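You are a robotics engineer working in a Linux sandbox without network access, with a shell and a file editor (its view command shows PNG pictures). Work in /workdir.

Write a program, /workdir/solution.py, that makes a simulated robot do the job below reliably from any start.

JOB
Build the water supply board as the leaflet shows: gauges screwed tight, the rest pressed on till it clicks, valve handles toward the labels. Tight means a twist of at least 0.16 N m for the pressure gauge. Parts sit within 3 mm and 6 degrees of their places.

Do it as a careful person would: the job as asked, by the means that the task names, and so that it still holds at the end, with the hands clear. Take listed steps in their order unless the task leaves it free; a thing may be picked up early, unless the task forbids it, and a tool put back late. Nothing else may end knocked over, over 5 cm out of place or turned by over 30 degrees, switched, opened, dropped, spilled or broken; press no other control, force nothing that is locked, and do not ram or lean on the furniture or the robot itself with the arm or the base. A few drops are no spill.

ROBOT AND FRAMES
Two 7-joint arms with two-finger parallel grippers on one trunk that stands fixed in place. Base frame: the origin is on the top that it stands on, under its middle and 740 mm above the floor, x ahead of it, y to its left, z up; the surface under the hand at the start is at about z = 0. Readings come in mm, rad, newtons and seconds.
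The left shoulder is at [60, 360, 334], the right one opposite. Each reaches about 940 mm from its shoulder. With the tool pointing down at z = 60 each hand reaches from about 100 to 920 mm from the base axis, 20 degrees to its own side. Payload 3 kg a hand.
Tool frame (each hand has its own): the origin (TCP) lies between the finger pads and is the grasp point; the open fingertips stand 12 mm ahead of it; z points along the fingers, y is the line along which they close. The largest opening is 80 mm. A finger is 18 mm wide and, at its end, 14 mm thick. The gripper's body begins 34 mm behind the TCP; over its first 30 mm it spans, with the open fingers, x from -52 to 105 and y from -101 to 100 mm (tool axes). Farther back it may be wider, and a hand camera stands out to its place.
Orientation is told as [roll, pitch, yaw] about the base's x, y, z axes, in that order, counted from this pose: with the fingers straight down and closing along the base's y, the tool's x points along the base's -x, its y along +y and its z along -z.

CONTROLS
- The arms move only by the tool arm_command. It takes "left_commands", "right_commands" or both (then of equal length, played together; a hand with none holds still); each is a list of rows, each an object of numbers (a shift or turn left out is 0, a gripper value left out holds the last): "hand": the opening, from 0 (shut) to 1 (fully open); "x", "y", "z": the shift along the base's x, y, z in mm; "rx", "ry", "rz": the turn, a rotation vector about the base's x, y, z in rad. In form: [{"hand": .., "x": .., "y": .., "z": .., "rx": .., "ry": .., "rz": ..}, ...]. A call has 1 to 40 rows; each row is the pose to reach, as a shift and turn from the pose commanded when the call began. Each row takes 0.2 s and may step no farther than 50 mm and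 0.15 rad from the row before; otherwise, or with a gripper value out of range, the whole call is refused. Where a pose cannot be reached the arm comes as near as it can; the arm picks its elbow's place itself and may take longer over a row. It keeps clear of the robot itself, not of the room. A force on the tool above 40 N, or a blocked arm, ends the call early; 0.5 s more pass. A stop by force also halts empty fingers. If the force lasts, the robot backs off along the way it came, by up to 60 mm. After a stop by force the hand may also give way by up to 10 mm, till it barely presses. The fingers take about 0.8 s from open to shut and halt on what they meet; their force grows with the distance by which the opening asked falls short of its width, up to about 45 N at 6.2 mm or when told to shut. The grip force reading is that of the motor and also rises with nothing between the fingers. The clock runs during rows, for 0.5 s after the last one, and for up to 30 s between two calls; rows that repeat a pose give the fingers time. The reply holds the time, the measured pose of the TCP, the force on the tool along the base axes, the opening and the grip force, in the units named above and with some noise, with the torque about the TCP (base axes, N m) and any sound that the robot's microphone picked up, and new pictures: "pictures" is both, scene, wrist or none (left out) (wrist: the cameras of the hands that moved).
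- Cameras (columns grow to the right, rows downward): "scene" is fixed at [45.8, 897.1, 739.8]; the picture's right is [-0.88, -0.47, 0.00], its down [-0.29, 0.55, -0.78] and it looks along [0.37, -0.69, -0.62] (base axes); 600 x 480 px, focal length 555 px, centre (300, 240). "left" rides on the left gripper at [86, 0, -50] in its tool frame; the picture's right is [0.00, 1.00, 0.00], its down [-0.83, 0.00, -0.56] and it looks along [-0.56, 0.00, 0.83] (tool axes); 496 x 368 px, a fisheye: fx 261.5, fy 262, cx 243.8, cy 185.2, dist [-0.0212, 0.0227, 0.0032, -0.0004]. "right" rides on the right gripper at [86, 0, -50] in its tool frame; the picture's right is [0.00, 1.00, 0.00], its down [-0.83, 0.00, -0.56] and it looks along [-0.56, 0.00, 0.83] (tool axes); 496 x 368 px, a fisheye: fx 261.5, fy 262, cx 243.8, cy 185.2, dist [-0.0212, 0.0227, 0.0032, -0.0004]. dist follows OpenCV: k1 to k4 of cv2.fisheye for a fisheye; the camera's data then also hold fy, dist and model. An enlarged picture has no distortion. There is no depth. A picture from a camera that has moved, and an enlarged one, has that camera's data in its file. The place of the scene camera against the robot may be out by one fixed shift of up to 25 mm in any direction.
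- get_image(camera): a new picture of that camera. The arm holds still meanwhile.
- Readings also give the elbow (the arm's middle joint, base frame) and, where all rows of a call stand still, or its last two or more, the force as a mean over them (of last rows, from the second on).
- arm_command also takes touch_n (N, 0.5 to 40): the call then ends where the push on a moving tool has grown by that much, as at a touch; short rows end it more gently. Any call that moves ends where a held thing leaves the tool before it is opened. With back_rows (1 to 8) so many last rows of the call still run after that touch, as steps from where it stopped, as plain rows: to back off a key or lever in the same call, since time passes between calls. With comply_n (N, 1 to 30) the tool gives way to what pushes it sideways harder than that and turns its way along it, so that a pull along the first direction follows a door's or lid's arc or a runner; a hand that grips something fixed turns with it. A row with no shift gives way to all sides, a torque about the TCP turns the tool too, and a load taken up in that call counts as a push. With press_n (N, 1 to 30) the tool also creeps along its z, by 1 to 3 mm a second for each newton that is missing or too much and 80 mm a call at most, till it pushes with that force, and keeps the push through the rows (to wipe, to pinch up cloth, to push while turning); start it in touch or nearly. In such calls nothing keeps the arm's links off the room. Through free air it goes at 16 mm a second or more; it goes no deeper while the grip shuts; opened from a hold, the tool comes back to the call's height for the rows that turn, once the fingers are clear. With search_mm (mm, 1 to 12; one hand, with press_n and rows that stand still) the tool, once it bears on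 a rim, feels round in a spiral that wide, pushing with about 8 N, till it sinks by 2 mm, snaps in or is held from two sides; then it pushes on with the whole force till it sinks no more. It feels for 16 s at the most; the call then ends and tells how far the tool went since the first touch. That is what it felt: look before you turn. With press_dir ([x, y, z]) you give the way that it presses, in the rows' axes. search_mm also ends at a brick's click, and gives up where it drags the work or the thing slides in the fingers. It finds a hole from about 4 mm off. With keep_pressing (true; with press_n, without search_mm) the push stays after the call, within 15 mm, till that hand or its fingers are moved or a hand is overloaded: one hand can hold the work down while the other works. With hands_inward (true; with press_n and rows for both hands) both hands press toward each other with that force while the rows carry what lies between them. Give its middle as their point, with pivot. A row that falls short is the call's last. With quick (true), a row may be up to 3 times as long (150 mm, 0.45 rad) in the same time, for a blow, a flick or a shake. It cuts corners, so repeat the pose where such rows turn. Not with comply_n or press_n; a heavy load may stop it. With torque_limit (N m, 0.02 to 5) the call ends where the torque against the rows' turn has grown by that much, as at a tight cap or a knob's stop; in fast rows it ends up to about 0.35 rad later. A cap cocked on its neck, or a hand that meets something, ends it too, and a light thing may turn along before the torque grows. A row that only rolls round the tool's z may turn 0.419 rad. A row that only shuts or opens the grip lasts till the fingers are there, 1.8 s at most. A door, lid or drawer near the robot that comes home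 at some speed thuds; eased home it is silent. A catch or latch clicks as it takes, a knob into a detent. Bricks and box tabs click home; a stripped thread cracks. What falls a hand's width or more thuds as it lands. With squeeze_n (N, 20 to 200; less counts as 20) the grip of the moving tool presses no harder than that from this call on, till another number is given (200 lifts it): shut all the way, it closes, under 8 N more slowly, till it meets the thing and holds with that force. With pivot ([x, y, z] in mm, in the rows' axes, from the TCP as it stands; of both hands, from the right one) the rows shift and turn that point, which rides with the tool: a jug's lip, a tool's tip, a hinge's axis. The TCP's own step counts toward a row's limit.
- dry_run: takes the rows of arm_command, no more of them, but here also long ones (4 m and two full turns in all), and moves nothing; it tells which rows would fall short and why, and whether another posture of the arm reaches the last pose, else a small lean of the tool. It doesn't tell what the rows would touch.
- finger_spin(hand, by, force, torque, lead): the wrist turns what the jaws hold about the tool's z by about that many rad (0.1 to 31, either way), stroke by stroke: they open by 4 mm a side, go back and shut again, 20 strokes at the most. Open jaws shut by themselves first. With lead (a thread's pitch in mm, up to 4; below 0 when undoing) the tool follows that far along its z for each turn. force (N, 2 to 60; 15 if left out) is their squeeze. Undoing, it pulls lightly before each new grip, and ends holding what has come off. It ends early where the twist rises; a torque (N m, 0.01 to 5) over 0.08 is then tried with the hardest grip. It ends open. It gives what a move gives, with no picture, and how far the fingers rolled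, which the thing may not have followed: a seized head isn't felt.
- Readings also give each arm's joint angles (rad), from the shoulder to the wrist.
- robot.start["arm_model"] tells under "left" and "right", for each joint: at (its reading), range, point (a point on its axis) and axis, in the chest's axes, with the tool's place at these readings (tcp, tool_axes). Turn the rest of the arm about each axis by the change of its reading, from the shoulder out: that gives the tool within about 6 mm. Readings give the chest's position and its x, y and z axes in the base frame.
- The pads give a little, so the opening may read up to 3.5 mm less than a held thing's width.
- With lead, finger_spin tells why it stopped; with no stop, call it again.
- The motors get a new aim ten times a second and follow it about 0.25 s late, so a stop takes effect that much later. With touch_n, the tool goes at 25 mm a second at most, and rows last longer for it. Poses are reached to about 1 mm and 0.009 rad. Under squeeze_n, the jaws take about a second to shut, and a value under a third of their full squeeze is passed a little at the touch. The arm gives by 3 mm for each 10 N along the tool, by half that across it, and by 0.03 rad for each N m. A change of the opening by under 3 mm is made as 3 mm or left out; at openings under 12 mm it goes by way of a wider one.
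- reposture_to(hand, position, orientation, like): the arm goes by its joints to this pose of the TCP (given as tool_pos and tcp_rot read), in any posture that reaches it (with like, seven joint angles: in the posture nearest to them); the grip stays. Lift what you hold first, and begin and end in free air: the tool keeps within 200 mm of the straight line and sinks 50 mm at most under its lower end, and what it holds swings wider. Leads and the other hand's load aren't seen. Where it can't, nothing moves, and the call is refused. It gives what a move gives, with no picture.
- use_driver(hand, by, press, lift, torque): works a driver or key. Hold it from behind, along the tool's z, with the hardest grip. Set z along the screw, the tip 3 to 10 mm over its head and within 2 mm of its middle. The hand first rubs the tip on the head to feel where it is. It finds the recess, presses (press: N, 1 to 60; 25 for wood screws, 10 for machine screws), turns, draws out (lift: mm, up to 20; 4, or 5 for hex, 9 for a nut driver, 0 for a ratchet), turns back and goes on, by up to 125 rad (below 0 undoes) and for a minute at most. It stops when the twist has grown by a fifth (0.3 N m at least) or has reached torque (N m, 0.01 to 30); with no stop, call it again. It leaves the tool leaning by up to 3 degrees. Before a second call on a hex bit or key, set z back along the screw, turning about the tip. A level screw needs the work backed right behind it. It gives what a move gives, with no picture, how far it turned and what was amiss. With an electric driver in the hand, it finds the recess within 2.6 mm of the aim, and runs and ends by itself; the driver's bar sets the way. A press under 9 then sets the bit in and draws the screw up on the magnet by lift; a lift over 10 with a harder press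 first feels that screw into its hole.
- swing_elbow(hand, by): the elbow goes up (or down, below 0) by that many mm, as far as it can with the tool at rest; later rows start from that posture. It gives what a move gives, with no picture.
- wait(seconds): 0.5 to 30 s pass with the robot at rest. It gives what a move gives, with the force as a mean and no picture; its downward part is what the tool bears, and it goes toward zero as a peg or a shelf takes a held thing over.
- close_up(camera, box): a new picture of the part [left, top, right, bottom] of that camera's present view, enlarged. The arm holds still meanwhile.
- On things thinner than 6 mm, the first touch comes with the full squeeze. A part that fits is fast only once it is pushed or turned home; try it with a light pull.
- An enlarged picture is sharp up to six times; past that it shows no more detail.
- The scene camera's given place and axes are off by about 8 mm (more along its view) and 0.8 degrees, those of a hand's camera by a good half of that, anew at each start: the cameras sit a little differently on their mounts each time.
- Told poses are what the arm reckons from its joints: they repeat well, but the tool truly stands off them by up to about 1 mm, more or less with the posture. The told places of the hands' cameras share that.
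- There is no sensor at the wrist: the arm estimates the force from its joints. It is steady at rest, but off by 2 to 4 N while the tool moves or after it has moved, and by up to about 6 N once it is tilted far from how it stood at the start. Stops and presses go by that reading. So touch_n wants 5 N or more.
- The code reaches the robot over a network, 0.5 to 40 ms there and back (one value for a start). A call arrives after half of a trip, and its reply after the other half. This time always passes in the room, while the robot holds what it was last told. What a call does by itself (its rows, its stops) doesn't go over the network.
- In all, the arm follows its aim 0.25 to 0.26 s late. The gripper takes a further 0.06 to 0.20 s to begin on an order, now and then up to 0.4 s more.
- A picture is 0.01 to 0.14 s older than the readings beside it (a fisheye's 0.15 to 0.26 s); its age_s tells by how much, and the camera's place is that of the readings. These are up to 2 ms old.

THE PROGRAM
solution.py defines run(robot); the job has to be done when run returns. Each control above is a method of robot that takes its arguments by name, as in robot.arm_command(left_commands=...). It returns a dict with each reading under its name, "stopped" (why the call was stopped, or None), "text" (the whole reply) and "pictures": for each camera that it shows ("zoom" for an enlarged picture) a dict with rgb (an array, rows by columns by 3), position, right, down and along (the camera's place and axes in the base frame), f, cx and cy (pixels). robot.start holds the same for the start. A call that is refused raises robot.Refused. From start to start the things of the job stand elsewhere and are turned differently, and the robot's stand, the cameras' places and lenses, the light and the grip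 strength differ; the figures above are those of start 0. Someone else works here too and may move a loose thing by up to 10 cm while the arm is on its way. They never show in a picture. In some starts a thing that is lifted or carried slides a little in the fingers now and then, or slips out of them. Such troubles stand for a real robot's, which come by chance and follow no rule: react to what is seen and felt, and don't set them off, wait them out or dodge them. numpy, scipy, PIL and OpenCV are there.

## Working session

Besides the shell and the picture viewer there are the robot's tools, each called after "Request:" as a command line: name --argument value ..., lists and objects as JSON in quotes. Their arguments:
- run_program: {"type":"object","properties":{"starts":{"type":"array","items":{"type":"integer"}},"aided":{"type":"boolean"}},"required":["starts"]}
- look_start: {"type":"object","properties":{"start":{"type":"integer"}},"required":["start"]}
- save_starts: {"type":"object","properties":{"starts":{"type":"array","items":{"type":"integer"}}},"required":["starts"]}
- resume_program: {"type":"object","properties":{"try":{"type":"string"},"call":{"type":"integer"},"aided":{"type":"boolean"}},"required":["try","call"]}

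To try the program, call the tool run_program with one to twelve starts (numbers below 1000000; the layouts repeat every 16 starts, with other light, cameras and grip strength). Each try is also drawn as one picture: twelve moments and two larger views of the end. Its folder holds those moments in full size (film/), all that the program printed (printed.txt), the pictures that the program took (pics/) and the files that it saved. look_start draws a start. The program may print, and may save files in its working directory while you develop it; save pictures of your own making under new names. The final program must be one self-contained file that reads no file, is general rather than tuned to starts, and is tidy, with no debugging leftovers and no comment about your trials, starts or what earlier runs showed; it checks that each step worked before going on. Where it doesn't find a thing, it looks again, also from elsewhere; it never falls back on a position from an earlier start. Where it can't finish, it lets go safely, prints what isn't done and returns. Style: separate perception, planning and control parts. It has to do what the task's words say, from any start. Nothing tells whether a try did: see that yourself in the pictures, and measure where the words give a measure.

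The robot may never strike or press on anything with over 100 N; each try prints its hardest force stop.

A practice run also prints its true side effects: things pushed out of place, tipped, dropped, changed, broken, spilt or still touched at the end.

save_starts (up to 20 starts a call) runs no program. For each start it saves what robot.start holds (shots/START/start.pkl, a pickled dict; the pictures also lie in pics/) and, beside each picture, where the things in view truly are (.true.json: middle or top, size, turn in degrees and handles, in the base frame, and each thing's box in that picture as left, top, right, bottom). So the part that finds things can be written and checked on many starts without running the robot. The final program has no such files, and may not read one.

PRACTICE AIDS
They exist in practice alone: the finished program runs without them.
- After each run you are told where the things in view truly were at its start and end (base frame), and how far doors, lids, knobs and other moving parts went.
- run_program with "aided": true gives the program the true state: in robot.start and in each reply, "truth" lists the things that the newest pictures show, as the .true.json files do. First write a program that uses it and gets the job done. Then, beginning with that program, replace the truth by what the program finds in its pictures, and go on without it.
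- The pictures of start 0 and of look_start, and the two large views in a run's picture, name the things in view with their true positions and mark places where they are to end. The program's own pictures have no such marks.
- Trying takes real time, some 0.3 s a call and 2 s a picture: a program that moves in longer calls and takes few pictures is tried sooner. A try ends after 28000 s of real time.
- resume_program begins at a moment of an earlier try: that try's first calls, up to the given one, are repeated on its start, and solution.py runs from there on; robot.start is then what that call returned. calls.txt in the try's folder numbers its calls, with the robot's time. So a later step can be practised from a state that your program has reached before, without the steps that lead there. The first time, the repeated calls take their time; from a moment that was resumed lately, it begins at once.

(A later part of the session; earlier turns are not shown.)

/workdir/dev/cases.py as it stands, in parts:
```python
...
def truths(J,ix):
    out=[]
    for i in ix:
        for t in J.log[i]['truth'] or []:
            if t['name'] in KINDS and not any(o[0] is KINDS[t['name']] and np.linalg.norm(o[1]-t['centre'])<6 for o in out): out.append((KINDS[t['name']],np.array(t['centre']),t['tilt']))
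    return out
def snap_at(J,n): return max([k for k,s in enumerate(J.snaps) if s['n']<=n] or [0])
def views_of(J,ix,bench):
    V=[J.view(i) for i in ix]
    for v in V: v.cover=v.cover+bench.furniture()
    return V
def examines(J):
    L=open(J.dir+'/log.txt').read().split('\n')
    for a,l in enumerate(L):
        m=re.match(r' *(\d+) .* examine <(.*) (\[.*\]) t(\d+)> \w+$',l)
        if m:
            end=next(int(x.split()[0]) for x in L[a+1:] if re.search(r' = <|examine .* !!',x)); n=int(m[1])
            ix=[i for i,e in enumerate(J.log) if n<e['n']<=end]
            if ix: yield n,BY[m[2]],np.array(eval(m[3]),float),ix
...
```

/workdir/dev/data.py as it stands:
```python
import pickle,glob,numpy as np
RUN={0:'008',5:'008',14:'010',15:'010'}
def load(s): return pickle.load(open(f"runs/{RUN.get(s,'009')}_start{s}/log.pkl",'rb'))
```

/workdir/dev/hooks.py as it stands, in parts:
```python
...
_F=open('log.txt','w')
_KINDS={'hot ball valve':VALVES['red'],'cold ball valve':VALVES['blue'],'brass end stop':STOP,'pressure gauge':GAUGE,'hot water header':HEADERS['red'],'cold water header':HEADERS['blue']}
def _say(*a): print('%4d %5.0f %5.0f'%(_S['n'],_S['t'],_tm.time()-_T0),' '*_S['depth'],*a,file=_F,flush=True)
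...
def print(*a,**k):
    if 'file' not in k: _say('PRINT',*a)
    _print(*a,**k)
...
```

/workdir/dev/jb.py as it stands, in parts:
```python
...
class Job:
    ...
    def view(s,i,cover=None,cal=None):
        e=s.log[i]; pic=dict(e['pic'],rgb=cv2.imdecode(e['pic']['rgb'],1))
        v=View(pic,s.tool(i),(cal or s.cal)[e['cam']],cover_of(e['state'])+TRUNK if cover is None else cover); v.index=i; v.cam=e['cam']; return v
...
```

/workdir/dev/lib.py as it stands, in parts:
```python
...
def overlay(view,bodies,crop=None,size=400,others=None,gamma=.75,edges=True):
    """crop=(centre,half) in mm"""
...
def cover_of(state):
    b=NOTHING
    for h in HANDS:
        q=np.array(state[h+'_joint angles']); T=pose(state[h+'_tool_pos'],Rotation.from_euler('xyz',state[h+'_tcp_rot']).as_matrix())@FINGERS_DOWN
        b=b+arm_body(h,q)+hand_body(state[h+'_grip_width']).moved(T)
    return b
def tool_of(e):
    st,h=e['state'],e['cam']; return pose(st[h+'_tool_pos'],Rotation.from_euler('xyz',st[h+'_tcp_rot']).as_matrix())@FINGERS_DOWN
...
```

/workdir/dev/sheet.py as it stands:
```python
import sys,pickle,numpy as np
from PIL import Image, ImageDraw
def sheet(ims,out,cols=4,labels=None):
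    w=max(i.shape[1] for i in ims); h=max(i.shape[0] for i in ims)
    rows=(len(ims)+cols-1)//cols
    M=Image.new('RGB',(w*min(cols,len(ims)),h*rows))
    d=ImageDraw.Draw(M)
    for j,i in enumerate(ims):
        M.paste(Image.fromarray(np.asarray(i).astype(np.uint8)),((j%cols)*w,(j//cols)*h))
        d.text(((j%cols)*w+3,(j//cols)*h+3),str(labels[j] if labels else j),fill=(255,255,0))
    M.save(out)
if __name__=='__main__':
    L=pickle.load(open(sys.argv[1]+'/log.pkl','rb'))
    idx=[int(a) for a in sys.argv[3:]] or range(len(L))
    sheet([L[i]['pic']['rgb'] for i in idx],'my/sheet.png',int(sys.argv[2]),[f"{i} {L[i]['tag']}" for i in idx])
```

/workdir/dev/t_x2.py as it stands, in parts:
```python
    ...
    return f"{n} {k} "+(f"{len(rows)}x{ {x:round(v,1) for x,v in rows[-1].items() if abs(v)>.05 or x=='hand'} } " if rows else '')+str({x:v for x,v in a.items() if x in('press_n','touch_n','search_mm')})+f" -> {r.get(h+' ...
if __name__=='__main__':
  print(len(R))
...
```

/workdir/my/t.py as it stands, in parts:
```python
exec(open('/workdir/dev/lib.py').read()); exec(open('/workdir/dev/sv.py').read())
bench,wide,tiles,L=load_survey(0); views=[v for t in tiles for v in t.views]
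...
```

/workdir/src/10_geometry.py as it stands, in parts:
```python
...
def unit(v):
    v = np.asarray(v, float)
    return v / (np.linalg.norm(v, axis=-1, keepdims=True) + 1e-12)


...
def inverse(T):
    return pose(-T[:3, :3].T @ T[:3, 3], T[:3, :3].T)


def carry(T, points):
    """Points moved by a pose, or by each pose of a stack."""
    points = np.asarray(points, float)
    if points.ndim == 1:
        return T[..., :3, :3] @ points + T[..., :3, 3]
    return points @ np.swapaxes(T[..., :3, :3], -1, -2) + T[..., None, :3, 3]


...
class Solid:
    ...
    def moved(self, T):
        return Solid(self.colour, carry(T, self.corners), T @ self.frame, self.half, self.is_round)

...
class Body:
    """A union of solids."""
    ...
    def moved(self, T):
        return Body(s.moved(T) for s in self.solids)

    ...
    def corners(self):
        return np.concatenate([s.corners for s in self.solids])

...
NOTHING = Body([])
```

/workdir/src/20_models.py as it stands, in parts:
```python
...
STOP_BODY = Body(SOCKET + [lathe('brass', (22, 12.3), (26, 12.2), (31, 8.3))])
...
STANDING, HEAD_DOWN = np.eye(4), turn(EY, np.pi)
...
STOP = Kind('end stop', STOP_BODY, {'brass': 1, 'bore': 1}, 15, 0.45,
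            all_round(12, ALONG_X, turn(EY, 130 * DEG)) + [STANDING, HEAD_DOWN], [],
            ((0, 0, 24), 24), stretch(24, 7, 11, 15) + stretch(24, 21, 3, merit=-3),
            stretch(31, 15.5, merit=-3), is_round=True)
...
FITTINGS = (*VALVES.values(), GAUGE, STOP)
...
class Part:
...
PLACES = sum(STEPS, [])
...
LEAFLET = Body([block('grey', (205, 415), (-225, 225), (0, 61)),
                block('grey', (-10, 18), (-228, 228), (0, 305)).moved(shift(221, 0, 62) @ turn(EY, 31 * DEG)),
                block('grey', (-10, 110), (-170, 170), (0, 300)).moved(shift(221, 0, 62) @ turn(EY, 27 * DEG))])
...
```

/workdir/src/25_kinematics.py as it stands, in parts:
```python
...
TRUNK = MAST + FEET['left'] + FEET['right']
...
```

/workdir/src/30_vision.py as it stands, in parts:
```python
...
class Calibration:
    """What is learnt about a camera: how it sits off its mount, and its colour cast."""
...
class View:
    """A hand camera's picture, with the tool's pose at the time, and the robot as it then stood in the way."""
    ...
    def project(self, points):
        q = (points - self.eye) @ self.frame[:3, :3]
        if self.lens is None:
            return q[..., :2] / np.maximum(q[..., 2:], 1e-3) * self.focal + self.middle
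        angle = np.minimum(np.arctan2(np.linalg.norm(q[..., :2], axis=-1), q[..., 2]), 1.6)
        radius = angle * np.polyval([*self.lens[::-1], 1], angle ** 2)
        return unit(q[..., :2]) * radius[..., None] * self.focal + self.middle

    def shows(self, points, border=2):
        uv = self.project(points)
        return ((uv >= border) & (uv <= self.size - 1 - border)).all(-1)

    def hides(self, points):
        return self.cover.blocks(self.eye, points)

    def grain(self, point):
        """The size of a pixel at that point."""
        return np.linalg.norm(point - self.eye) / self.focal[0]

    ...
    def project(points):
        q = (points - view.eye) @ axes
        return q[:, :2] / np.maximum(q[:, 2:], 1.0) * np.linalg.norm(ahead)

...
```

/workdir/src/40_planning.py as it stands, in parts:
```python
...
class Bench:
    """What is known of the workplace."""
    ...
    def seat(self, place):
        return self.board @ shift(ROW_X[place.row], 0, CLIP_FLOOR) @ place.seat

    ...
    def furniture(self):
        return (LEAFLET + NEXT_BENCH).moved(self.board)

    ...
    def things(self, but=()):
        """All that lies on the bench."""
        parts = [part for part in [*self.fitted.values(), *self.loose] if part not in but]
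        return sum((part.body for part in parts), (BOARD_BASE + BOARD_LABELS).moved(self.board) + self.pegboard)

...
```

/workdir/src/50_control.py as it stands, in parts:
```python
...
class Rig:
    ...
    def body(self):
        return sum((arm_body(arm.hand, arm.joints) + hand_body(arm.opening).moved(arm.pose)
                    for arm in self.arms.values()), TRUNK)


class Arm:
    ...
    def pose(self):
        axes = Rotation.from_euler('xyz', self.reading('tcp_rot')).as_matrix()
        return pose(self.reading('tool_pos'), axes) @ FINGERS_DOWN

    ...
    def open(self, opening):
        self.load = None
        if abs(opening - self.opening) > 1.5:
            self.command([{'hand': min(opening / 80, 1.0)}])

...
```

```bash
cd /workdir; export OMP_NUM_THREADS=1 OPENBLAS_NUM_THREADS=1; ls -la runs/040_start86 | head -20; cat > dev/t_z9.py <<'EOF'
exec(open('/workdir/dev/lib.py').read())
def load_job(name):
    D=pickle.load(open(f'/workdir/runs/{name}/job.pkl','rb')); S=D['surveys'][0]; cal={h:Calibration(*S['cal'][h]) for h in S['cal']}
    def V(i,cover=NOTHING):
        e=D['log'][i]; pic=dict(e['pic'],rgb=cv2.imdecode(e['pic']['rgb'],1)); v=View(pic,tool_of(e),cal[e['cam']],cover_of(e['state'])+TRUNK+cover); v.index=i; v.n=e['n']; v.truth=e['truth']; return v
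    return D,S['board'],V
def wire(im,view,body,k=1,col=(0,255,0)):
    for s in body.solids:
        if len(s.corners)==8:
            for a in range(8):
                for bit in (1,2,4):
                    if not a&bit:
                        P=np.linspace(s.corners[a],s.corners[a|bit],30); ok=((P-view.eye)@view.frame[:3,2])>10
                        uv=view.project(P[ok])*k
                        if len(uv)>1: cv2.polylines(im,[np.round(uv).astype(np.int32)],False,col,1)
if __name__=='__main__':
    D,B,V=load_job(sys.argv[1]); tgt=carry(B,np.array(eval(sys.argv[2]),float)); lo=int(sys.argv[3]); ims=[]; eyes=[]
    for i,e in enumerate(D['log']):
        if e['n']<lo: continue
        v=V(i)
        if v.shows(tgt,40) and (tgt-v.eye)@v.frame[:3,2]>50 and not v.hides(tgt[None])[0] and all(np.linalg.norm(v.eye-q)>60 for q in eyes):
            eyes.append(v.eye); k=500/v.size.max(); im=np.zeros((500,500,3),np.uint8); r=cv2.resize(v.rgb,None,fx=k,fy=k); im[:r.shape[0],:r.shape[1]]=r[:500,:500]
            wire(im,v,Body(LEAFLET.solids[:1]).moved(B),k); cv2.putText(im,f'{i} n{v.n} {carry(inverse(B),v.eye).round().astype(int).tolist()}',(5,15),0,0.5,(255,255,0),1); ims.append(im)
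            if len(ims)==9: break
    while len(ims)%3: ims.append(ims[0]*0)
    cv2.imwrite('/workdir/my/z9.png',np.vstack([np.hstack(ims[i:i+3]) for i in range(0,len(ims),3)])[...,::-1])
EOF
python dev/t_z9.py 040_start86 "(215,0,10)" 1400
```

```text
total 184428
drwxr-xr-x   4 agent agent      4096 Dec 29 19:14 .
drwxr-xr-x 172 agent agent      4096 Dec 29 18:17 ..
-rw-r--r--   1 agent agent     52898 Jan  1  1970 calls.txt
drwxr-xr-x   2 agent agent      4096 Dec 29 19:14 film
-rw-r--r--   1 agent agent   1546500 Jan  1  1970 film.png
-rw-r--r--   1 agent agent 186999011 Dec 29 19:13 job.pkl
-rw-r--r--   1 agent agent     28097 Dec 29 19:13 log.txt
drwxr-xr-x   2 agent agent     40960 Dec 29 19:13 pics
-rw-r--r--   1 agent agent       377 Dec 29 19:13 printed.txt
-rw-r--r--   1 agent agent     11943 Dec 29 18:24 snaps.pkl
-rw-r--r--   1 agent agent    138600 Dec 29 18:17 solution.py
```

View /workdir/my/z9.png

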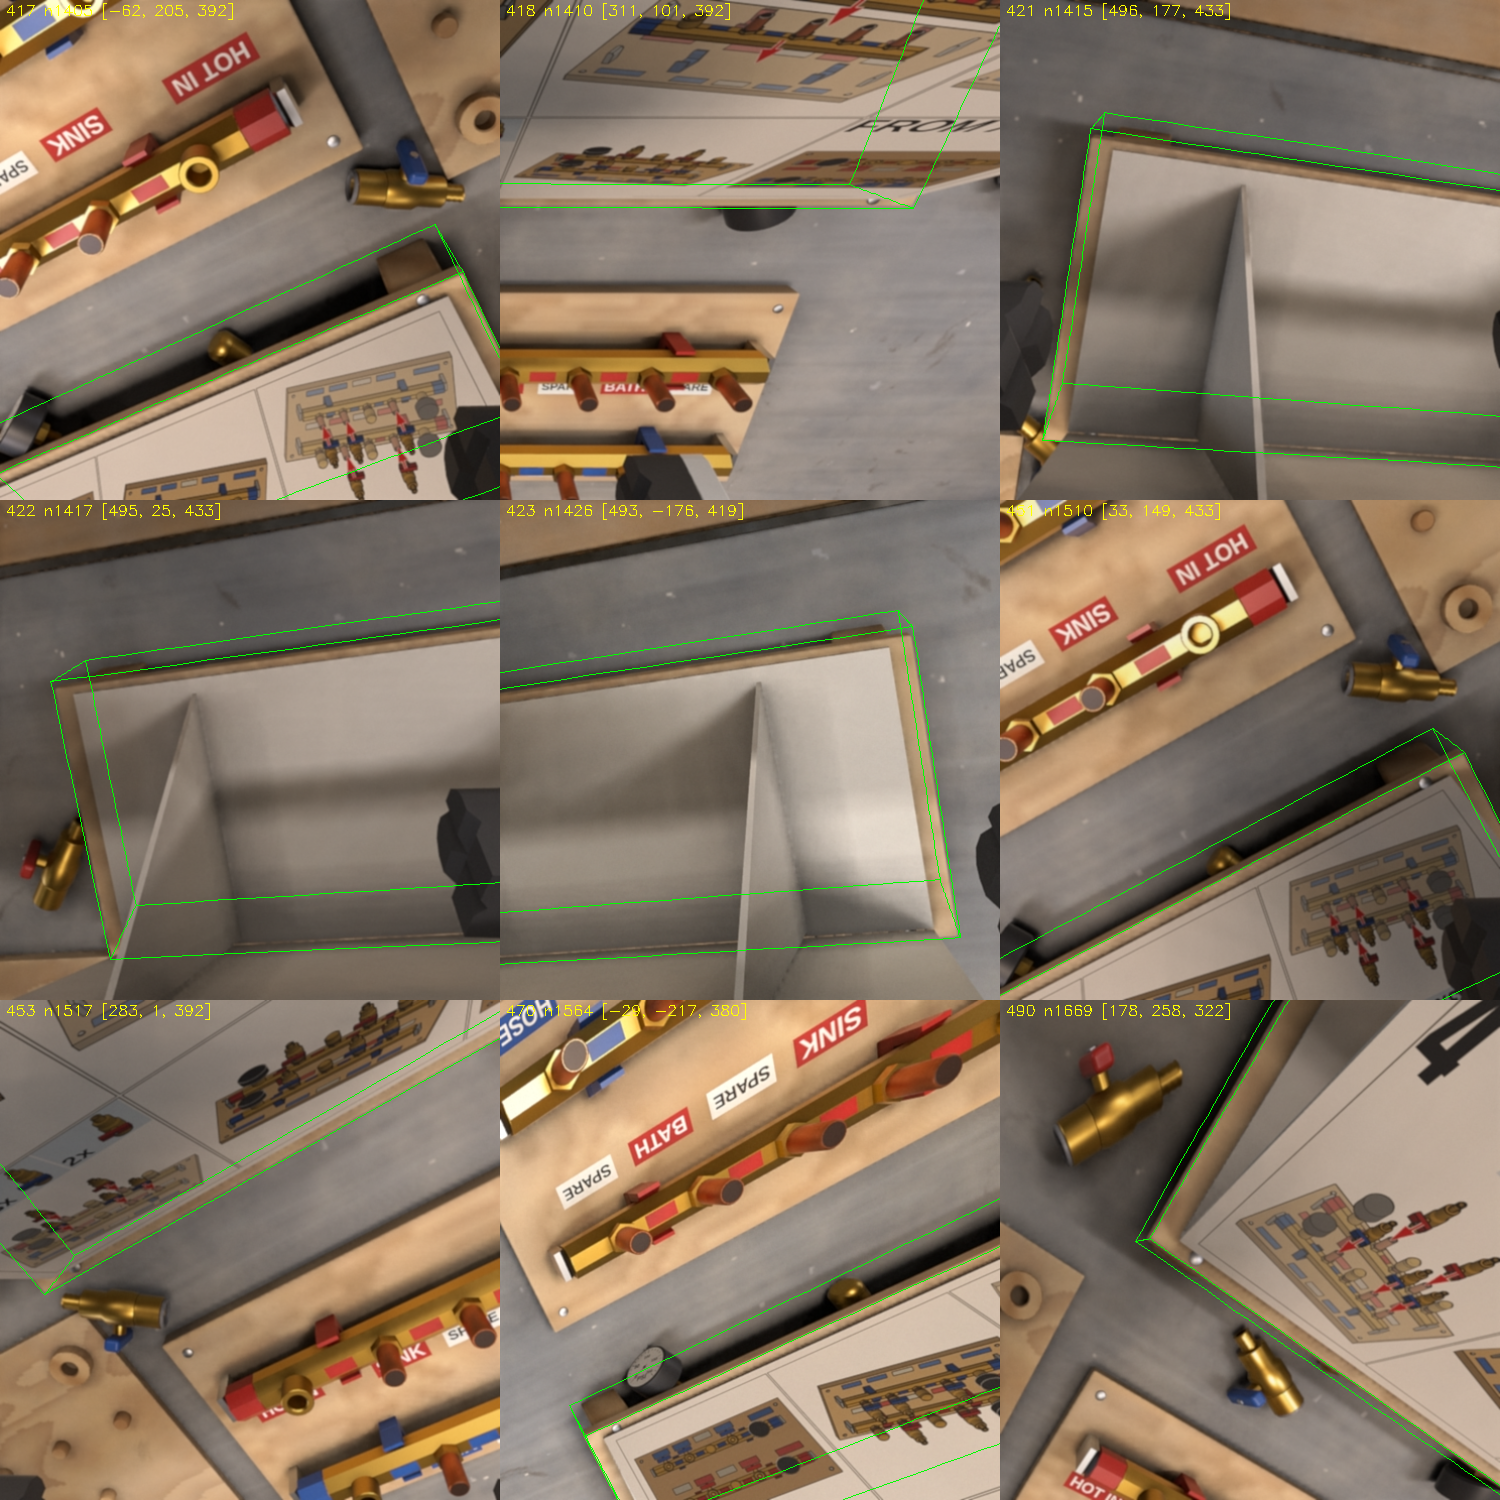

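```bash
cd /workdir; export OMP_NUM_THREADS=1 OPENBLAS_NUM_THREADS=1; sed -n 178,278p runs/040_start92/log.txt | cut -c1-420
```

```text
1105  1619  1895  RESCUED <gauge [406, -272, 24] t90>
1105  1619  1896  examine <end stop [318, -194, 12] t90> right
1112  1628  1904  = <end stop [318, -194, 12] t90> err[-0.7  0.2  0.2] tilt 90/90 c0.78
1112  1628  1904  pick_up
1119  1641  1911   [dry_run] every row is in reach: 
1121  1643  1913   recheck left <end stop [318, -194, 12] t90> = None err[-1.9 -0.6  0.3] tilt 90/90 #21 s0.96 d[-1.2 -0.8  0.1] r[-0.  -0.  -0.1]
1123  1648  1916    feel left [ 325.5 -194.6   15.8]t0 = 0.51 at [ 325.1 -194.5   16. ] F[ 0.9 -0.2 -0.3] w36.5
1124  1649  1917    shut left = None at [ 325.1 -194.5   16. ] F[ 0.7 -0.2 -0.4] w22.9
1124  1649  1917   take left <end stop [317, -195, 12] t90> side w24+12 at[3.5 0.  7. ] m11.3 = None at [ 325.1 -194.5   16. ] F[ 0.7 -0.2 -0.4] w22.9
1127  1654  1923  [dry_run] every row is in reach: 
1131  1659  1929  survey [494.2  37.2  61.8]
1175  1706  2004  = None <blue valve [426, 453, 24] t94> <blue valve [651, 488, 15] t94> <gauge [312, 618, 22] t0> <end stop [534, 560, 13] t94> <end stop [392, 597, 12] t90> <gauge [406, -272, 24] t90> <red valve [520, 32, 15] t94> <blue valve [464, 97, 22] t73> <red valve [360, 331, 25] t100>
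1175  1706  2004  survey None
1323  1900  2239  = None <gauge [406, -273, 24] t90> <blue valve [464, 96, 21] t73> <red valve [520, 30, 15] t94> <end stop [469, 46, 16] t180> <red valve [360, 332, 26] t102> <blue valve [426, 453, 24] t94> <blue valve [651, 487, 15] t94> <gauge [312, 618, 22] t0> <end stop [535, 559, 12] t90> <end stop [392, 596, 12] t90>
1323  1900  2239  examine <end stop [469, 46, 16] t180> left
1332  1944  2270  examine <end stop [469, 46, 16] t180> left !! the end stop is no longer where it was
1332  1944  2270  PRINT Setback: the end stop is no longer where it was.
1332  1944  2270  survey [469.1  46.   15.6]
1365  1980  2313  = None <gauge [406, -273, 24] t90> <red valve [360, 332, 26] t102> <blue valve [426, 453, 24] t94> <blue valve [651, 487, 15] t94> <gauge [312, 618, 22] t0> <end stop [535, 559, 12] t90> <end stop [392, 596, 12] t90> <blue valve [464, 97, 21] t75> <red valve [520, 30, 15] t94>
1365  1980  2313  survey None
1547  2192  2569  = None <gauge [406, -273, 24] t90> <red valve [521, 32, 15] t94> <blue valve [464, 97, 21] t74> <end stop [469, 50, 16] t173> <red valve [360, 332, 26] t101> <blue valve [426, 452, 24] t94> <blue valve [650, 487, 15] t94> <gauge [312, 618, 22] t0> <end stop [392, 597, 12] t90> <end stop [534, 558, 12] t90>
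1547  2192  2569  examine <end stop [469, 50, 16] t173> left
1558  2240  2599  = <end stop [469, 48, 16] t180> err[-0.2 -1.  -0.4] tilt 180/180 c0.54
1558  2240  2600  LANDED <end stop [469, 48, 16] t180> [139.4 -46.4  15.6] sound
1558  2240  2600  pick_up
1567  2260  2611   [dry_run] every row is in reach: 
1569  2262  2612   recheck right <end stop [469, 48, 16] t180> = None err[ 1.8 -1.4 -0.5] tilt 180/180 #22 s0.56 d[ 2.  -0.4 -0. ] r[-0.  -0.  -0.1]
1571  2266  2615    feel right [472.1  46.9  35.4]t17 = 0.40 at [472.5  46.7  35.5] F[ 1.  -0.3  1.7] w35.5
1572  2267  2616    shut right = None at [472.6  46.7  35.4] F[0.8 0.  1.8] w23.0
1572  2267  2616   take right <end stop [471, 48, 16] t180> side w24+12 at[-1.5  0.3 -4.4] m3.8 = None at [472.6  46.7  35.4] F[0.8 0.  1.8] w23.0
1573  2270  2618  put_down right
1574  2270  2619   check_grip right = ( True) side w24+12 at[-3.4  1.  -6.7] m3.8 err[-0.1 -0.2 -1.7] tilt 180/180 #23 s0.86 d[-1.8  0.7 -2.3] r[0. 0. 0.]
1578  2275  2625   [dry_run] every row is in reach: 
1580  2282  2631    [arm_command] stopped: stopped in row 22 (right hand): the force on the tool changed by as much as was asked; the commanded pose now lies on the row's li
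1580  2282  2631   feel right [ 539.3 -283.2   29.7]t17 = 5.86 at [ 539.6 -283.2   35.5] F[ 2.1 -0.5  0.6] w23.0
1582  2285  2634  examine <end stop [543, -283, 13] t180> right
1590  2295  2641  = <end stop [543, -283, 16] t180> err[-0.   0.1 -0.4] tilt 180/180 c0.51
1590  2295  2641  RESCUED <end stop [543, -283, 16] t180>
1590  2295  2641  examine <blue valve [426, 452, 24] t94> left
1601  2310  2654  = <blue valve [427, 452, 24] t94> err[ 0.9 -0.6  0. ] tilt 94/94 c0.82
1601  2310  2654  pick_up
1608  2324  2661   [dry_run] every row is in reach: 
1610  2325  2663   recheck left <blue valve [427, 452, 24] t94> = None err[1.8 0.4 0.1] tilt 94/94 #24 s0.75 d[0.9 1.  0.1] r[0.  0.  0.4]
1612  2330  2666    feel left [444.  460.7  24.6]t4 = 0.37 at [443.9 460.6  24.9] F[ 0.4 -0.5 -0.1] w36.3
1613  2331  2667    shut left = None at [444.  460.6  24.9] F[ 1.2 -0.4  0.2] w22.9
1613  2331  2667   take left <blue valve [428, 453, 24] t94> side w24+12 at[ 0.9  3.4 55. ] m9.1 = None at [444.  460.6  24.9] F[ 1.2 -0.4  0.2] w22.9
1619  2340  2676  [dry_run] every row is in reach: 
1623  2345  2680  survey [472.9 180.5  64.4]
1678  2405  2764  = None <gauge [406, -273, 24] t90> <gauge [312, 618, 22] t0> <end stop [392, 597, 12] t90> <end stop [534, 558, 12] t90> <end stop [543, -283, 16] t180> <blue valve [464, 97, 21] t73> <red valve [359, 331, 26] t100> <blue valve [481, 186, 15] t94> <blue valve [651, 488, 15] t94>
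1678  2405  2764  survey None
1818  2586  2985  = None <gauge [404, -271, 24] t90> <blue valve [463, 96, 22] t74> <red valve [520, 32, 15] t94> <red valve [360, 332, 25] t100> <blue valve [480, 185, 15] t94> <blue valve [652, 487, 15] t94> <gauge [312, 617, 22] t0> <end stop [535, 559, 12] t90> <end stop [392, 597, 12] t90>
1818  2586  2985  examine <blue valve [480, 185, 15] t94> left
1827  2629  3012  = <blue valve [481, 186, 15] t94> err[-0.8 -1.2  0. ] tilt 94/94 c0.88
1827  2629  3012  LANDED <blue valve [481, 186, 15] t94> [151.2  91.5  15. ] sound
1827  2629  3012  pick_up
1831  2639  3017   [dry_run] every row is in reach: 
1833  2640  3019   recheck left <blue valve [481, 186, 15] t94> = None err[-1.  -0.8 -0.1] tilt 94/94 #25 s0.85 d[-0.1  0.4 -0.1] r[-0.   0.  -0.2]
1835  2645  3021    feel left [482.7 201.   23.7]t28 = 0.63 at [482.9 201.5  24. ] F[-1.  -0.8  0.6] w67.8
1836  2647  3023    shut left = None at [482.1 201.   23.7] F[-1.1 -1.2  0.6] w57.3
1836  2647  3023   take left <blue valve [481, 186, 15] t94> side w56+12 at[ 5.   8.7 24.4] m4.2 = None at [482.1 201.   23.7] F[-1.1 -1.2  0.6] w57.3
1837  2649  3025  put_down left
1838  2649  3026   check_grip left = ( True) side w56+12 at[ 5.1 10.1 24.2] m4.2 err[-0.9 -1.2 -1.1] tilt 93/94 #26 s0.91 d[ 0.3 -0.5 -1.2] r[-1.7 -0.4 -0.3]
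1846  2662  3041   [dry_run] every row is in reach: 
1848  2668  3046    [arm_command] stopped: stopped in row 20 (left hand): the force on the tool changed by as much as was asked; the commanded pose now lies on the row's lin
1848  2668  3046   feel left [ 312.  -206.9   17.1]t28 = 10.57 at [ 312.3 -207.2   27.7] F[-0.6 -0.7  0.3] w54.2
1850  2671  3049  examine <blue valve [318, -193, 18] t94> right
1860  2686  3061  = <blue valve [315, -190, 15] t94> err[ 0.3 -0.3  0. ] tilt 94/94 c0.84
1860  2686  3061  RESCUED <blue valve [315, -190, 15] t94>
1860  2686  3061  examine <end stop [392, 597, 12] t90> left
1870  2703  3073  = <end stop [392, 597, 12] t90> err[ 0.4 -0.6  0.2] tilt 90/90 c0.84
1870  2703  3073  pick_up
1874  2708  3075   [dry_run] every row is in reach: 
1876  2711  3077   recheck left <end stop [392, 597, 12] t90> = None err[ 0.5 -0.7  0.2] tilt 90/90 #27 s0.99 d[ 0.  -0.2  0. ] r[ 0.   0.  -0.1]
1878  2716  3080    feel left [393.4 587.   19. ]t15 = 0.91 at [394.  586.4  18.8] F[-0.3 -0.6 -0.7] w36.5
1879  2717  3081    shut left = None at [394.  586.4  18.8] F[-0.1 -0.6 -0.6] w23.5
1879  2717  3081   take left <end stop [392, 597, 12] t90> side w24+12 at[6.8 0.  5.2] m9.3 = None at [394.  586.4  18.8] F[-0.1 -0.6 -0.6] w23.5
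1883  2723  3088  [dry_run] every row is in reach: 
1887  2728  3093  survey [473.5 254.6  59. ]
1935  2780  3171  = None <gauge [312, 617, 22] t0> <end stop [535, 559, 12] t90> <blue valve [315, -190, 15] t94> <gauge [407, -273, 24] t90> <blue valve [464, 97, 21] t73> <gauge [531, 54, 19] t50> <end stop [506, 13, 12] t90> <end stop [516, 31, 12] t90> <end stop [525, 55, 12] t90> <red valve [360, 332, 25] t100> <end stop [507, 253, 16] t0> <blue valve [652, 488, 15] t94>
1935  2780  3171  survey None
2070  2950  3378  = None <gauge [406, -273, 24] t90> <blue valve [315, -190, 15] t94> <blue valve [463, 96, 21] t74> <red valve [520, 32, 15] t94> <red valve [360, 332, 26] t100> <end stop [506, 252, 16] t0> <blue valve [651, 488, 15] t94> <gauge [312, 618, 22] t0> <end stop [534, 560, 12] t90>
2070  2950  3378  examine <end stop [506, 252, 16] t0> left
2081  2995  3407  = <end stop [507, 252, 16] t0> err[ 0.5 -1.6 -0.4] tilt 0/0 c0.83
2081  2995  3407  LANDED <end stop [507, 252, 16] t0> [176.2 158.3  15.6] NO SOUND GRIP
2081  2995  3407  pick_up
2090  3013  3418   [dry_run] every row is in reach: 
2092  3015  3420   recheck right <end stop [507, 252, 16] t0> = None err[ 0.8  0.4 -0.5] tilt 0/0 #28 s0.72 d[ 0.3  1.9 -0. ] r[-0.   0.   0.9]
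2094  3020  3423    feel right [499.3 254.4  28.3]t35 = 0.76 at [498.7 254.8  28.4] F[-0.4  0.2  0.7] w35.5
2095  3021  3424    shut right = None at [498.6 254.8  28.4] F[-0.9  0.5  0.7] w23.4
2095  3021  3424   take right <end stop [507, 254, 16] t0> side w24+12 at[-1.4 -7.4 28.2] m7.1 = None at [498.6 254.8  28.4] F[-0.9  0.5  0.7] w23.4
2096  3023  3426  put_down right
2097  3023  3427   check_grip right = ( True) side w24+12 at[-1.9 -9.1 27.7] m7.1 err[-0.7 -0.3 -0.5] tilt 9/0 #29 s0.91 d[-1.2 -0.2 -0.8] r[-0.1  9.4 -0.2]
2104  3033  3439   [dry_run] every row is in reach: 
2106  3037  3444    [arm_command] stopped: stopped in row 8 (right hand): the force on the tool changed by as much as was asked; the commanded pose now lies on the row's lin
2106  3037  3444   feel right [ 550.9 -287.6   19.8]t45 = 39.34 at [ 550.5 -287.8   59.1] F[1.  0.2 1.9] w23.4
2107  3038  3446    [arm_command] stopped: stopped in row 4 (right hand): the force on the tool changed by as much as was asked; the commanded pose now lies on the row's lin
2107  3038  3446   feel right [ 550.9 -287.6   19.8]t45 12 = 39.76 at [ 550.6 -288.9   59.5] F[2.5 0.7 3.1] w23.5
2109  3041  3449  examine <end stop [543, -284, 47] t0> right
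2117  3050  3457  = <end stop [549, -280, 32] t19> err[  7.7   3.1 -14.8] tilt 19/0 c0.53
2117  3050  3457  RESCUED <end stop [549, -280, 32] t19>
2121  3059  3462  PRINT Not done: end stop on stub 2 of the blue header, gauge on the blue header, end stop on stub 2 of the red header, end stop on stub 4 of the red header, gauge on the red header, blue valve on stub 1 of the blue header, blue valve on stub 3 of the blue header, blue valve on stub 4 of the blue header, red valve on stub 1 of the red header, red valve on stub 3 of the red header.
```

```bash
cd /workdir; export OMP_NUM_THREADS=1 OPENBLAS_NUM_THREADS=1; cat > dev/t_a1.py <<'EOF'
__name__='x'; exec(open('/workdir/dev/t_z9.py').read())
ims=[]
for name in sys.argv[1:]:
    D,B,V=load_job(name); got=[]
    for i,e in enumerate(D['log']):
        for t in e['truth'] or []:
            if t['name']=='brass end stop' and t['tilt']>165 and t['centre'][2]<36:
                c=np.array(t['centre'],float); v=V(i,Bench(B).furniture())
                if v.shows(c,25) and not v.hides(c[None])[0] and v.grain(c)<0.8 and (c-v.eye)@v.frame[:3,2]>130: got.append((i,c))
    print(name,len(got))
    for i,c in got[::max(1,len(got)//8)][:8]:
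        v=V(i); T=pose(c)@HEAD_DOWN@pose(-STOP.middle)
        a=overlay(v,[],(c,32),190,gamma=1); b=overlay(v,[STOP_BODY.moved(T)],(c,32),190); cv2.putText(a,f'{i} g{v.grain(c):.2f} e{np.degrees(np.arcsin(unit(v.eye-c)[2])):.0f}',(3,13),0,0.45,(255,255,0),1); ims.append(np.vstack([a,b]))
while len(ims)%8: ims.append(ims[0]*0)
cv2.imwrite('/workdir/my/a1.png',np.vstack([np.hstack(ims[i:i+8]) for i in range(0,len(ims),8)])[...,::-1])
EOF
python dev/t_a1.py 040_start92 040_start86 040_start94; grep -n "def truth_of" -A12 dev/sv.py; cat dev/t_r1.py
```

```text
040_start92 22
040_start86 28
040_start94 0
17:def truth_of(L):
18-    seen={}
19-    for e in L:
20-        for t in e['truth'] or []:
21-            if t['name'] in KINDS and not any(n==t['name'] and np.linalg.norm(np.array(c)-t['centre'])<6 for n,c in seen): seen[(t['name'],tuple(t['centre']))]=t
22-    return list(seen.values())
23-def compare(found,L):
24-    T=truth_of(L); errs=[]
25-    for p in found:
26-        d=[np.linalg.norm(p.centre-t['centre']) if KINDS[t['name']] is p.kind else 1e3 for t in T]
27-        if T and min(d)<15: t=T.pop(int(np.argmin(d))); errs.append(f"{p.kind.name[0]}{p.kind.name.split()[-1][0]}{min(d):.0f}/{abs(tilt_of(p.pose)-t["tilt"]):.0f}({p.certainty*100:.0f})")
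28-        else: print('   extra',p.kind.name,p.centre.round(),round(tilt_of(p.pose)),round(p.certainty,2),getattr(p,'dbg',''))
29-    for t in T: print('   missed',t['name'],t['centre'],t['tilt'])
# perception regression: surveys and examines against the truth
import sys; exec(open('/workdir/dev/cases.py').read())
def dd(p): return '%s %s t%.0f c%.2f'%(p.kind.name,p.centre.round().astype(int).tolist(),tilt_of(p.pose),p.certainty)
for run in sys.argv[1:]:
    J=Job(run); t0=time.time(); ix=[i for _,t in J.surveys[0]['tiles'] for i in t]; tr=truths(J,ix)
    bench,_=run_survey(J,0)
    if not tr: print(run,'no truth',[dd(p) for p in bench.loose],flush=True); continue
    print(run,'survey %.0fs'%(time.time()-t0),'MISSED',[(k.name,c.round().tolist(),t) for k,c,t in tr if not any(p.kind is k and np.linalg.norm(p.centre-c)<10 for p in bench.loose)],
      'FALSE',[dd(p) for p in bench.loose if not any(p.kind is k and np.linalg.norm(p.centre-c)<10 for k,c,t in tr)],flush=True)
    seen=[]
    for n,kind,c,ix in examines(J):
        if sum(np.linalg.norm(c-o)<5 for o in seen)>1: continue
        seen.append(c); tr=truths(J,ix); tile,found,kinds=run_examine(J,n,kind,c,ix)
        miss=[(k.name,x.round().tolist(),t) for k,x,t in tr if k in kinds and tile.holds(x,-5) and x[2]<55 and not any(p.kind is k and np.linalg.norm(p.centre-x)<5 for p in found)]
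        false=[dd(p) for p in found if not any(p.kind is k and np.linalg.norm(p.centre-x)<5 for k,x,t in tr)]
        if miss or false: print('   examine',n,kind.name,c,'MISSED',miss,'FALSE',false,flush=True)
```

View /workdir/my/a1.png

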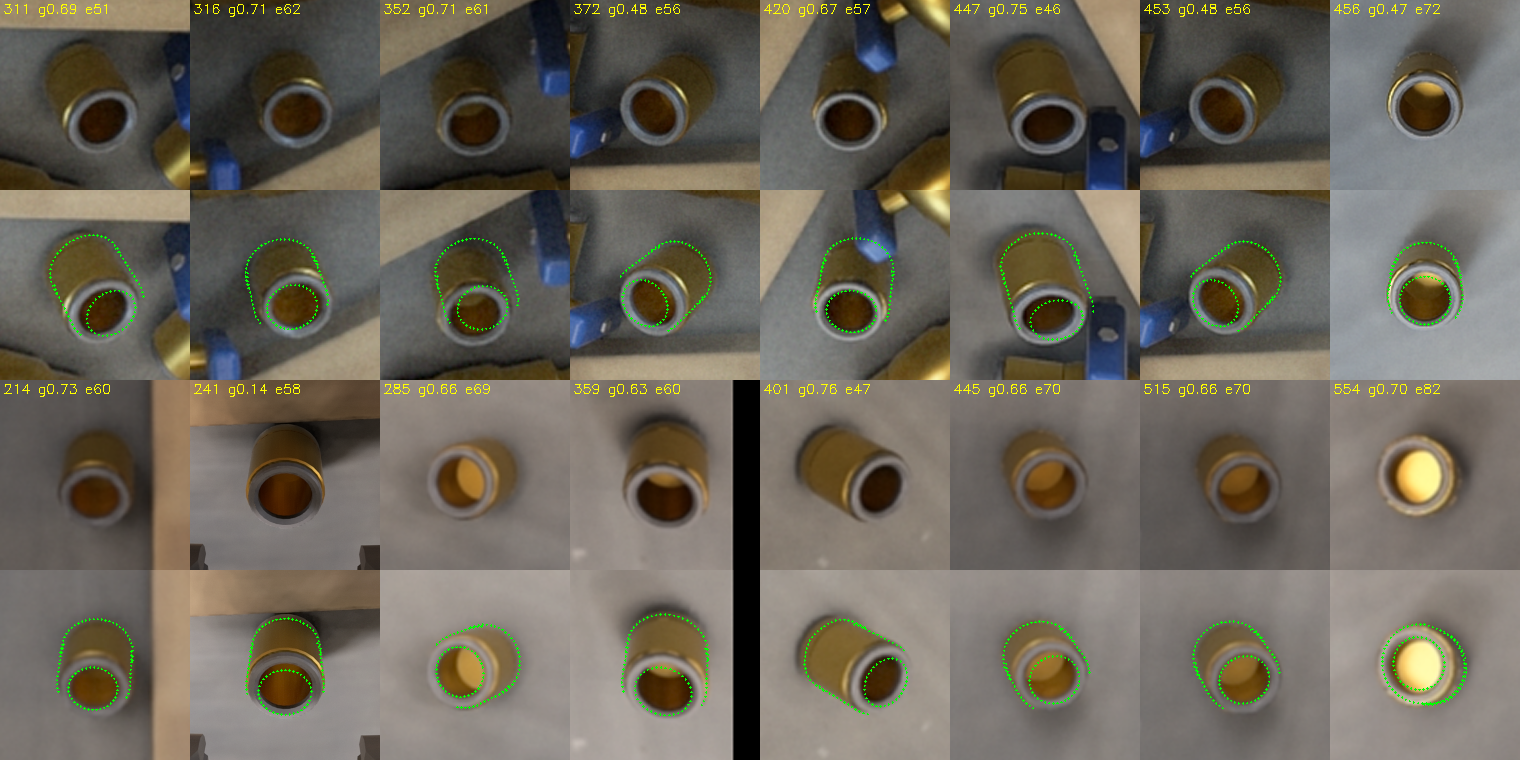

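```bash
cd /workdir; export OMP_NUM_THREADS=1 OPENBLAS_NUM_THREADS=1; cat dev/cases.py dev/jb.py; ls -la runs/*/job.pkl | awk '{print $5/1e6, $9}' | tail -60 | column -c 200
```

```text
exec(open('/workdir/dev/jb.py').read())
import re
BY={k.name:k for k in KINDS_OF_PART}
def truths(J,ix):
    out=[]
    for i in ix:
        for t in J.log[i]['truth'] or []:
            if t['name'] in KINDS and not any(o[0] is KINDS[t['name']] and np.linalg.norm(o[1]-t['centre'])<6 for o in out): out.append((KINDS[t['name']],np.array(t['centre']),t['tilt']))
    return out
def snap_at(J,n): return max([k for k,s in enumerate(J.snaps) if s['n']<=n] or [0])
def views_of(J,ix,bench):
    V=[J.view(i) for i in ix]
    for v in V: v.cover=v.cover+bench.furniture()
    return V
def examines(J):
    L=open(J.dir+'/log.txt').read().split('\n')
    for a,l in enumerate(L):
        m=re.match(r' *(\d+) .* examine <(.*) (\[.*\]) t(\d+)> \w+$',l)
        if m:
            end=next(int(x.split()[0]) for x in L[a+1:] if re.search(r' = <|examine .* !!',x)); n=int(m[1])
            ix=[i for i,e in enumerate(J.log) if n<e['n']<=end]
            if ix: yield n,BY[m[2]],np.array(eval(m[3]),float),ix
class FakeCrew: pass
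def run_survey(J,k):
    S=J.surveys[k]; ix=[i for _,t in S['tiles'] for i in t]; n=J.log[ix[0]]['n']; bench=J.bench(snap_at(J,n))
    whole=len(S['tiles'])>12; bench.loose=[] if k==0 else [p for p in bench.loose if p.kind in FITTINGS]
    if k==0: bench.fitted={}; bench.pegboard=NOTHING
    V=dict(zip(ix,views_of(J,ix,bench))); tiles=[]
    half=105 if np.abs(S['tiles'][0][0]-S['tiles'][1][0]).max()>190 else 85
    for c,t in S['tiles']: T=Tile(c,half,bench.fixtures()); T.views=[V[i] for i in t]; tiles.append(T)
    crew=FakeCrew(); crew.bench=bench; Scout(crew).interpret(tiles,whole); return bench,ix
def run_examine(J,n,kind,c,ix):
    bench=J.bench(snap_at(J,n)); tile=Tile(c,kind.radius+45,bench.fixtures()); tile.views=views_of(J,ix,bench)
    kinds=FITTINGS if kind in FITTINGS else [kind]; tr=truths(J,ix)
    bench.loose=[p for p in bench.loose if not (p.kind in kinds and tile.holds(p.centre)) and not (p.kind is kind and kind not in FITTINGS)]
    return tile,tile.parts(tile.views,bench.things(),kinds),kinds
exec(open('/workdir/dev/lib.py').read())
class Job:
    def __init__(s,run):
        s.dir=sorted(glob.glob(f'/workdir/runs/{run}*'))[-1]; D=pickle.load(open(s.dir+'/job.pkl','rb')); s.log,s.fits,s.surveys,s.calls=D['log'],D['fits'],D['surveys'],D.get('calls')
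        s.snaps=pickle.load(open(s.dir+'/snaps.pkl','rb')); s.cal={h:Calibration(*map(np.copy,s.snaps[0]['cal'][h])) for h in HANDS}; s.board=s.snaps[0]['board']
    def view(s,i,cover=None,cal=None):
        e=s.log[i]; pic=dict(e['pic'],rgb=cv2.imdecode(e['pic']['rgb'],1))
        v=View(pic,s.tool(i),(cal or s.cal)[e['cam']],cover_of(e['state'])+TRUNK if cover is None else cover); v.index=i; v.cam=e['cam']; return v
    def tool(s,i,h=None):
        e=s.log[i]; st=e['state']; h=h or e['cam']
        return pose(st[h+'_tool_pos'],Rotation.from_euler('xyz',st[h+'_tcp_rot']).as_matrix())@FINGERS_DOWN
    def fit(s,k):
        f=s.fits[k]; return dict(f,body=unplain(f['body']),others=unplain(f['others']),views=[s.view(v[0],unplain(v[3])) for v in f['views']])
    def show(s,k,size=400,T=None,half=None):
        f=s.fit(k); b=f['body'].moved(f['T1'] if T is None else T); c=b.corners(); 
        return [overlay(v,[b],((c.min(0)+c.max(0))/2,half or 0.75*np.ptp(c,axis=0).max()),size,f['others']) for v in f['views']]
    def bench(s,k):
        n=s.snaps[k]; b=Bench(n['board']); b.pegboard=unplain(n['peg']); by={x.name:x for x in KINDS_OF_PART}
        b.loose=[Part(by[a],T) for a,T in n['loose']]; b.fitted={PLACES[i]:Part(PLACES[i].kind,T) for i,T in n['fitted'].items()}; return b
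def unplain(l): return Body(Solid(*a) for a in l)
def recal(J):
    for c in J.cal.values(): c.offset=np.zeros(6)
    n=[i for i,e in enumerate(J.log) if e['tag']=='close_up'][:16]
    J.board,sc=calibrate(J.board,[J.view(i) for i in n]); return J.board
def kind_of(f):
    return next(k for k in KINDS_OF_PART if len(k.body.solids)==len(f['body'].solids) and all(a.colour==b.colour for a,b in zip(k.body.solids,f['body'].solids)))
def truth_for(J,i,p):
    ts=[t for t in J.log[i]['truth'] or [] if KINDS.get(t['name']) is p.kind]
    return min(ts,key=lambda t:np.linalg.norm(p.centre-t['centre'])) if ts else Nonebash: column: command not found
```

```bash
cd /workdir; export OMP_NUM_THREADS=1 OPENBLAS_NUM_THREADS=1; ls runs/*/job.pkl | tr '\n' ' '; cat > dev/t_a2.py <<'EOF'
# head-down stops: cases for the detector
import sys; exec(open('/workdir/dev/cases.py').read())
def pack(v): return (dict(rgb=v.rgb,f=v.focal[0],fy=v.focal[1],cx=v.middle[0]+.5,cy=v.middle[1]+.5,dist=v.lens,model='fisheye' if v.lens is not None else ''),v.tool,v.calibration.offset,v.calibration.cast,[(s.colour,s.corners,s.frame,s.half,s.is_round) for s in v.cover.solids])
out=[]
for run in sys.argv[2:]:
    J=Job(run); groups=[]
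    for k,S in enumerate(J.surveys):
        ix=[i for _,t in S['tiles'] for i in t]
        for kind,c,t in truths(J,ix):
            if kind is STOP and t>160 and c[2]<36:
                centre,own=min(S['tiles'],key=lambda e:np.abs(e[0]-c)[:2].max())
                if np.abs(centre-c)[:2].max()<110: groups.append(('survey',J.log[ix[0]]['n'],c,centre,105,own,ix))
    for n,kind,c0,ix in examines(J):
        for k,c,t in truths(J,ix):
            if k is STOP and t>160 and c[2]<36 and kind in FITTINGS and np.abs(c-c0)[:2].max()<kind.radius+40: groups.append(('examine',n,c,c0,kind.radius+45,ix,ix))
    for what,n,c,centre,half,own,ix in groups:
        bench=J.bench(snap_at(J,n)); bench.loose=[]
        if run.startswith('040'): bench.fitted={p:Part(p.kind,bench.seat(p)) for p in PLACES[:2]}
        V={i:v for i,v in zip(ix,views_of(J,ix,bench)) if i in own or v.shows(c)}
        out.append(dict(run=run,what=what,n=n,c=c,centre=centre,half=half,own=own,V={i:pack(v) for i,v in V.items()},board=bench.board,known=[(s.colour,s.corners,s.frame,s.half,s.is_round) for s in bench.things().solids]))
    print(run,len(groups),flush=True); del J
pickle.dump(out,open(sys.argv[1],'wb'))
EOF
python dev/t_a2.py my/hd1.pkl $(ls -d runs/*/job.pkl | cut -d/ -f2) 2>&1 | grep -v " 0$"; ls -la my/hd1.pkl
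```

```text
runs/027_start4/job.pkl runs/028_start4/job.pkl runs/030_start0/job.pkl runs/030_start10/job.pkl runs/030_start11/job.pkl runs/030_start12/job.pkl runs/030_start13/job.pkl runs/030_start14/job.pkl runs/030_start15/job.pkl runs/030_start2/job.pkl runs/030_start6/job.pkl runs/030_start7/job.pkl runs/030_start8/job.pkl runs/030_start9/job.pkl runs/031_start0/job.pkl runs/031_start12/job.pkl runs/031_start13/job.pkl runs/031_start15/job.pkl runs/031_start17/job.pkl runs/031_start18/job.pkl runs/031_start19/job.pkl runs/031_start20/job.pkl runs/031_start21/job.pkl runs/031_start24/job.pkl runs/031_start25/job.pkl runs/031_start27/job.pkl runs/032_start25/job.pkl runs/032_start27/job.pkl runs/032_start32/job.pkl runs/032_start33/job.pkl runs/032_start34/job.pkl runs/032_start37/job.pkl runs/032_start39/job.pkl runs/032_start40/job.pkl runs/032_start42/job.pkl runs/032_start44/job.pkl runs/032_start45/job.pkl runs/032_start46/job.pkl runs/033_start40/job.pkl runs/033_start46/job.pkl runs/033_start48/job.pkl runs/033_start49/job.pkl runs/033_start50/job.pkl runs/033_start51/job.pkl runs/033_start52/job.pkl runs/033_start53/job.pkl runs/033_start54/job.pkl runs/033_start55/job.pkl runs/033_start56/job.pkl runs/033_start57/job.pkl runs/034_start58/job.pkl runs/034_start59/job.pkl runs/034_start60/job.pkl runs/034_start61/job.pkl runs/034_start62/job.pkl runs/034_start63/job.pkl runs/034_start64/job.pkl runs/034_start65/job.pkl runs/034_start66/job.pkl runs/034_start67/job.pkl runs/034_start68/job.pkl runs/034_start70/job.pkl runs/036_start64/job.pkl runs/036_start66/job.pkl runs/036_start69/job.pkl runs/036_start70/job.pkl runs/036_start71/job.pkl runs/036_start72/job.pkl runs/036_start73/job.pkl runs/036_start74/job.pkl runs/036_start75/job.pkl runs/036_start76/job.pkl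 runs/036_start77/job.pkl runs/036_start78/job.pkl runs/037_start40/job.pkl runs/037_start45/job.pkl runs/037_start46/job.pkl runs/037_start48/job.pkl runs/037_start56/job.pkl runs/037_start59/job.pkl runs/037_start62/job.pkl runs/037_start63/job.pkl runs/037_start72/job.pkl runs/037_start73/job.pkl runs/037_start77/job.pkl runs/037_start79/job.pkl runs/038_start80/job.pkl runs/038_start82/job.pkl runs/038_start83/job.pkl runs/038_start84/job.pkl runs/038_start85/job.pkl runs/038_start87/job.pkl runs/038_start88/job.pkl runs/038_start89/job.pkl runs/038_start90/job.pkl runs/038_start91/job.pkl runs/038_start93/job.pkl runs/038_start95/job.pkl runs/040_start81/job.pkl runs/040_start86/job.pkl runs/040_start92/job.pkl runs/040_start94/job.pkl Traceback (most recent call last):
  File "/workdir/dev/t_a2.py", line 6, in <module>
    J=Job(run); groups=[]
  File "<string>", line 5, in __init__
FileNotFoundError: [Errno 2] No such file or directory: '/workdir/runs/027_start4/snaps.pkl'ls: cannot access 'my/hd1.pkl': No such file or directory
```

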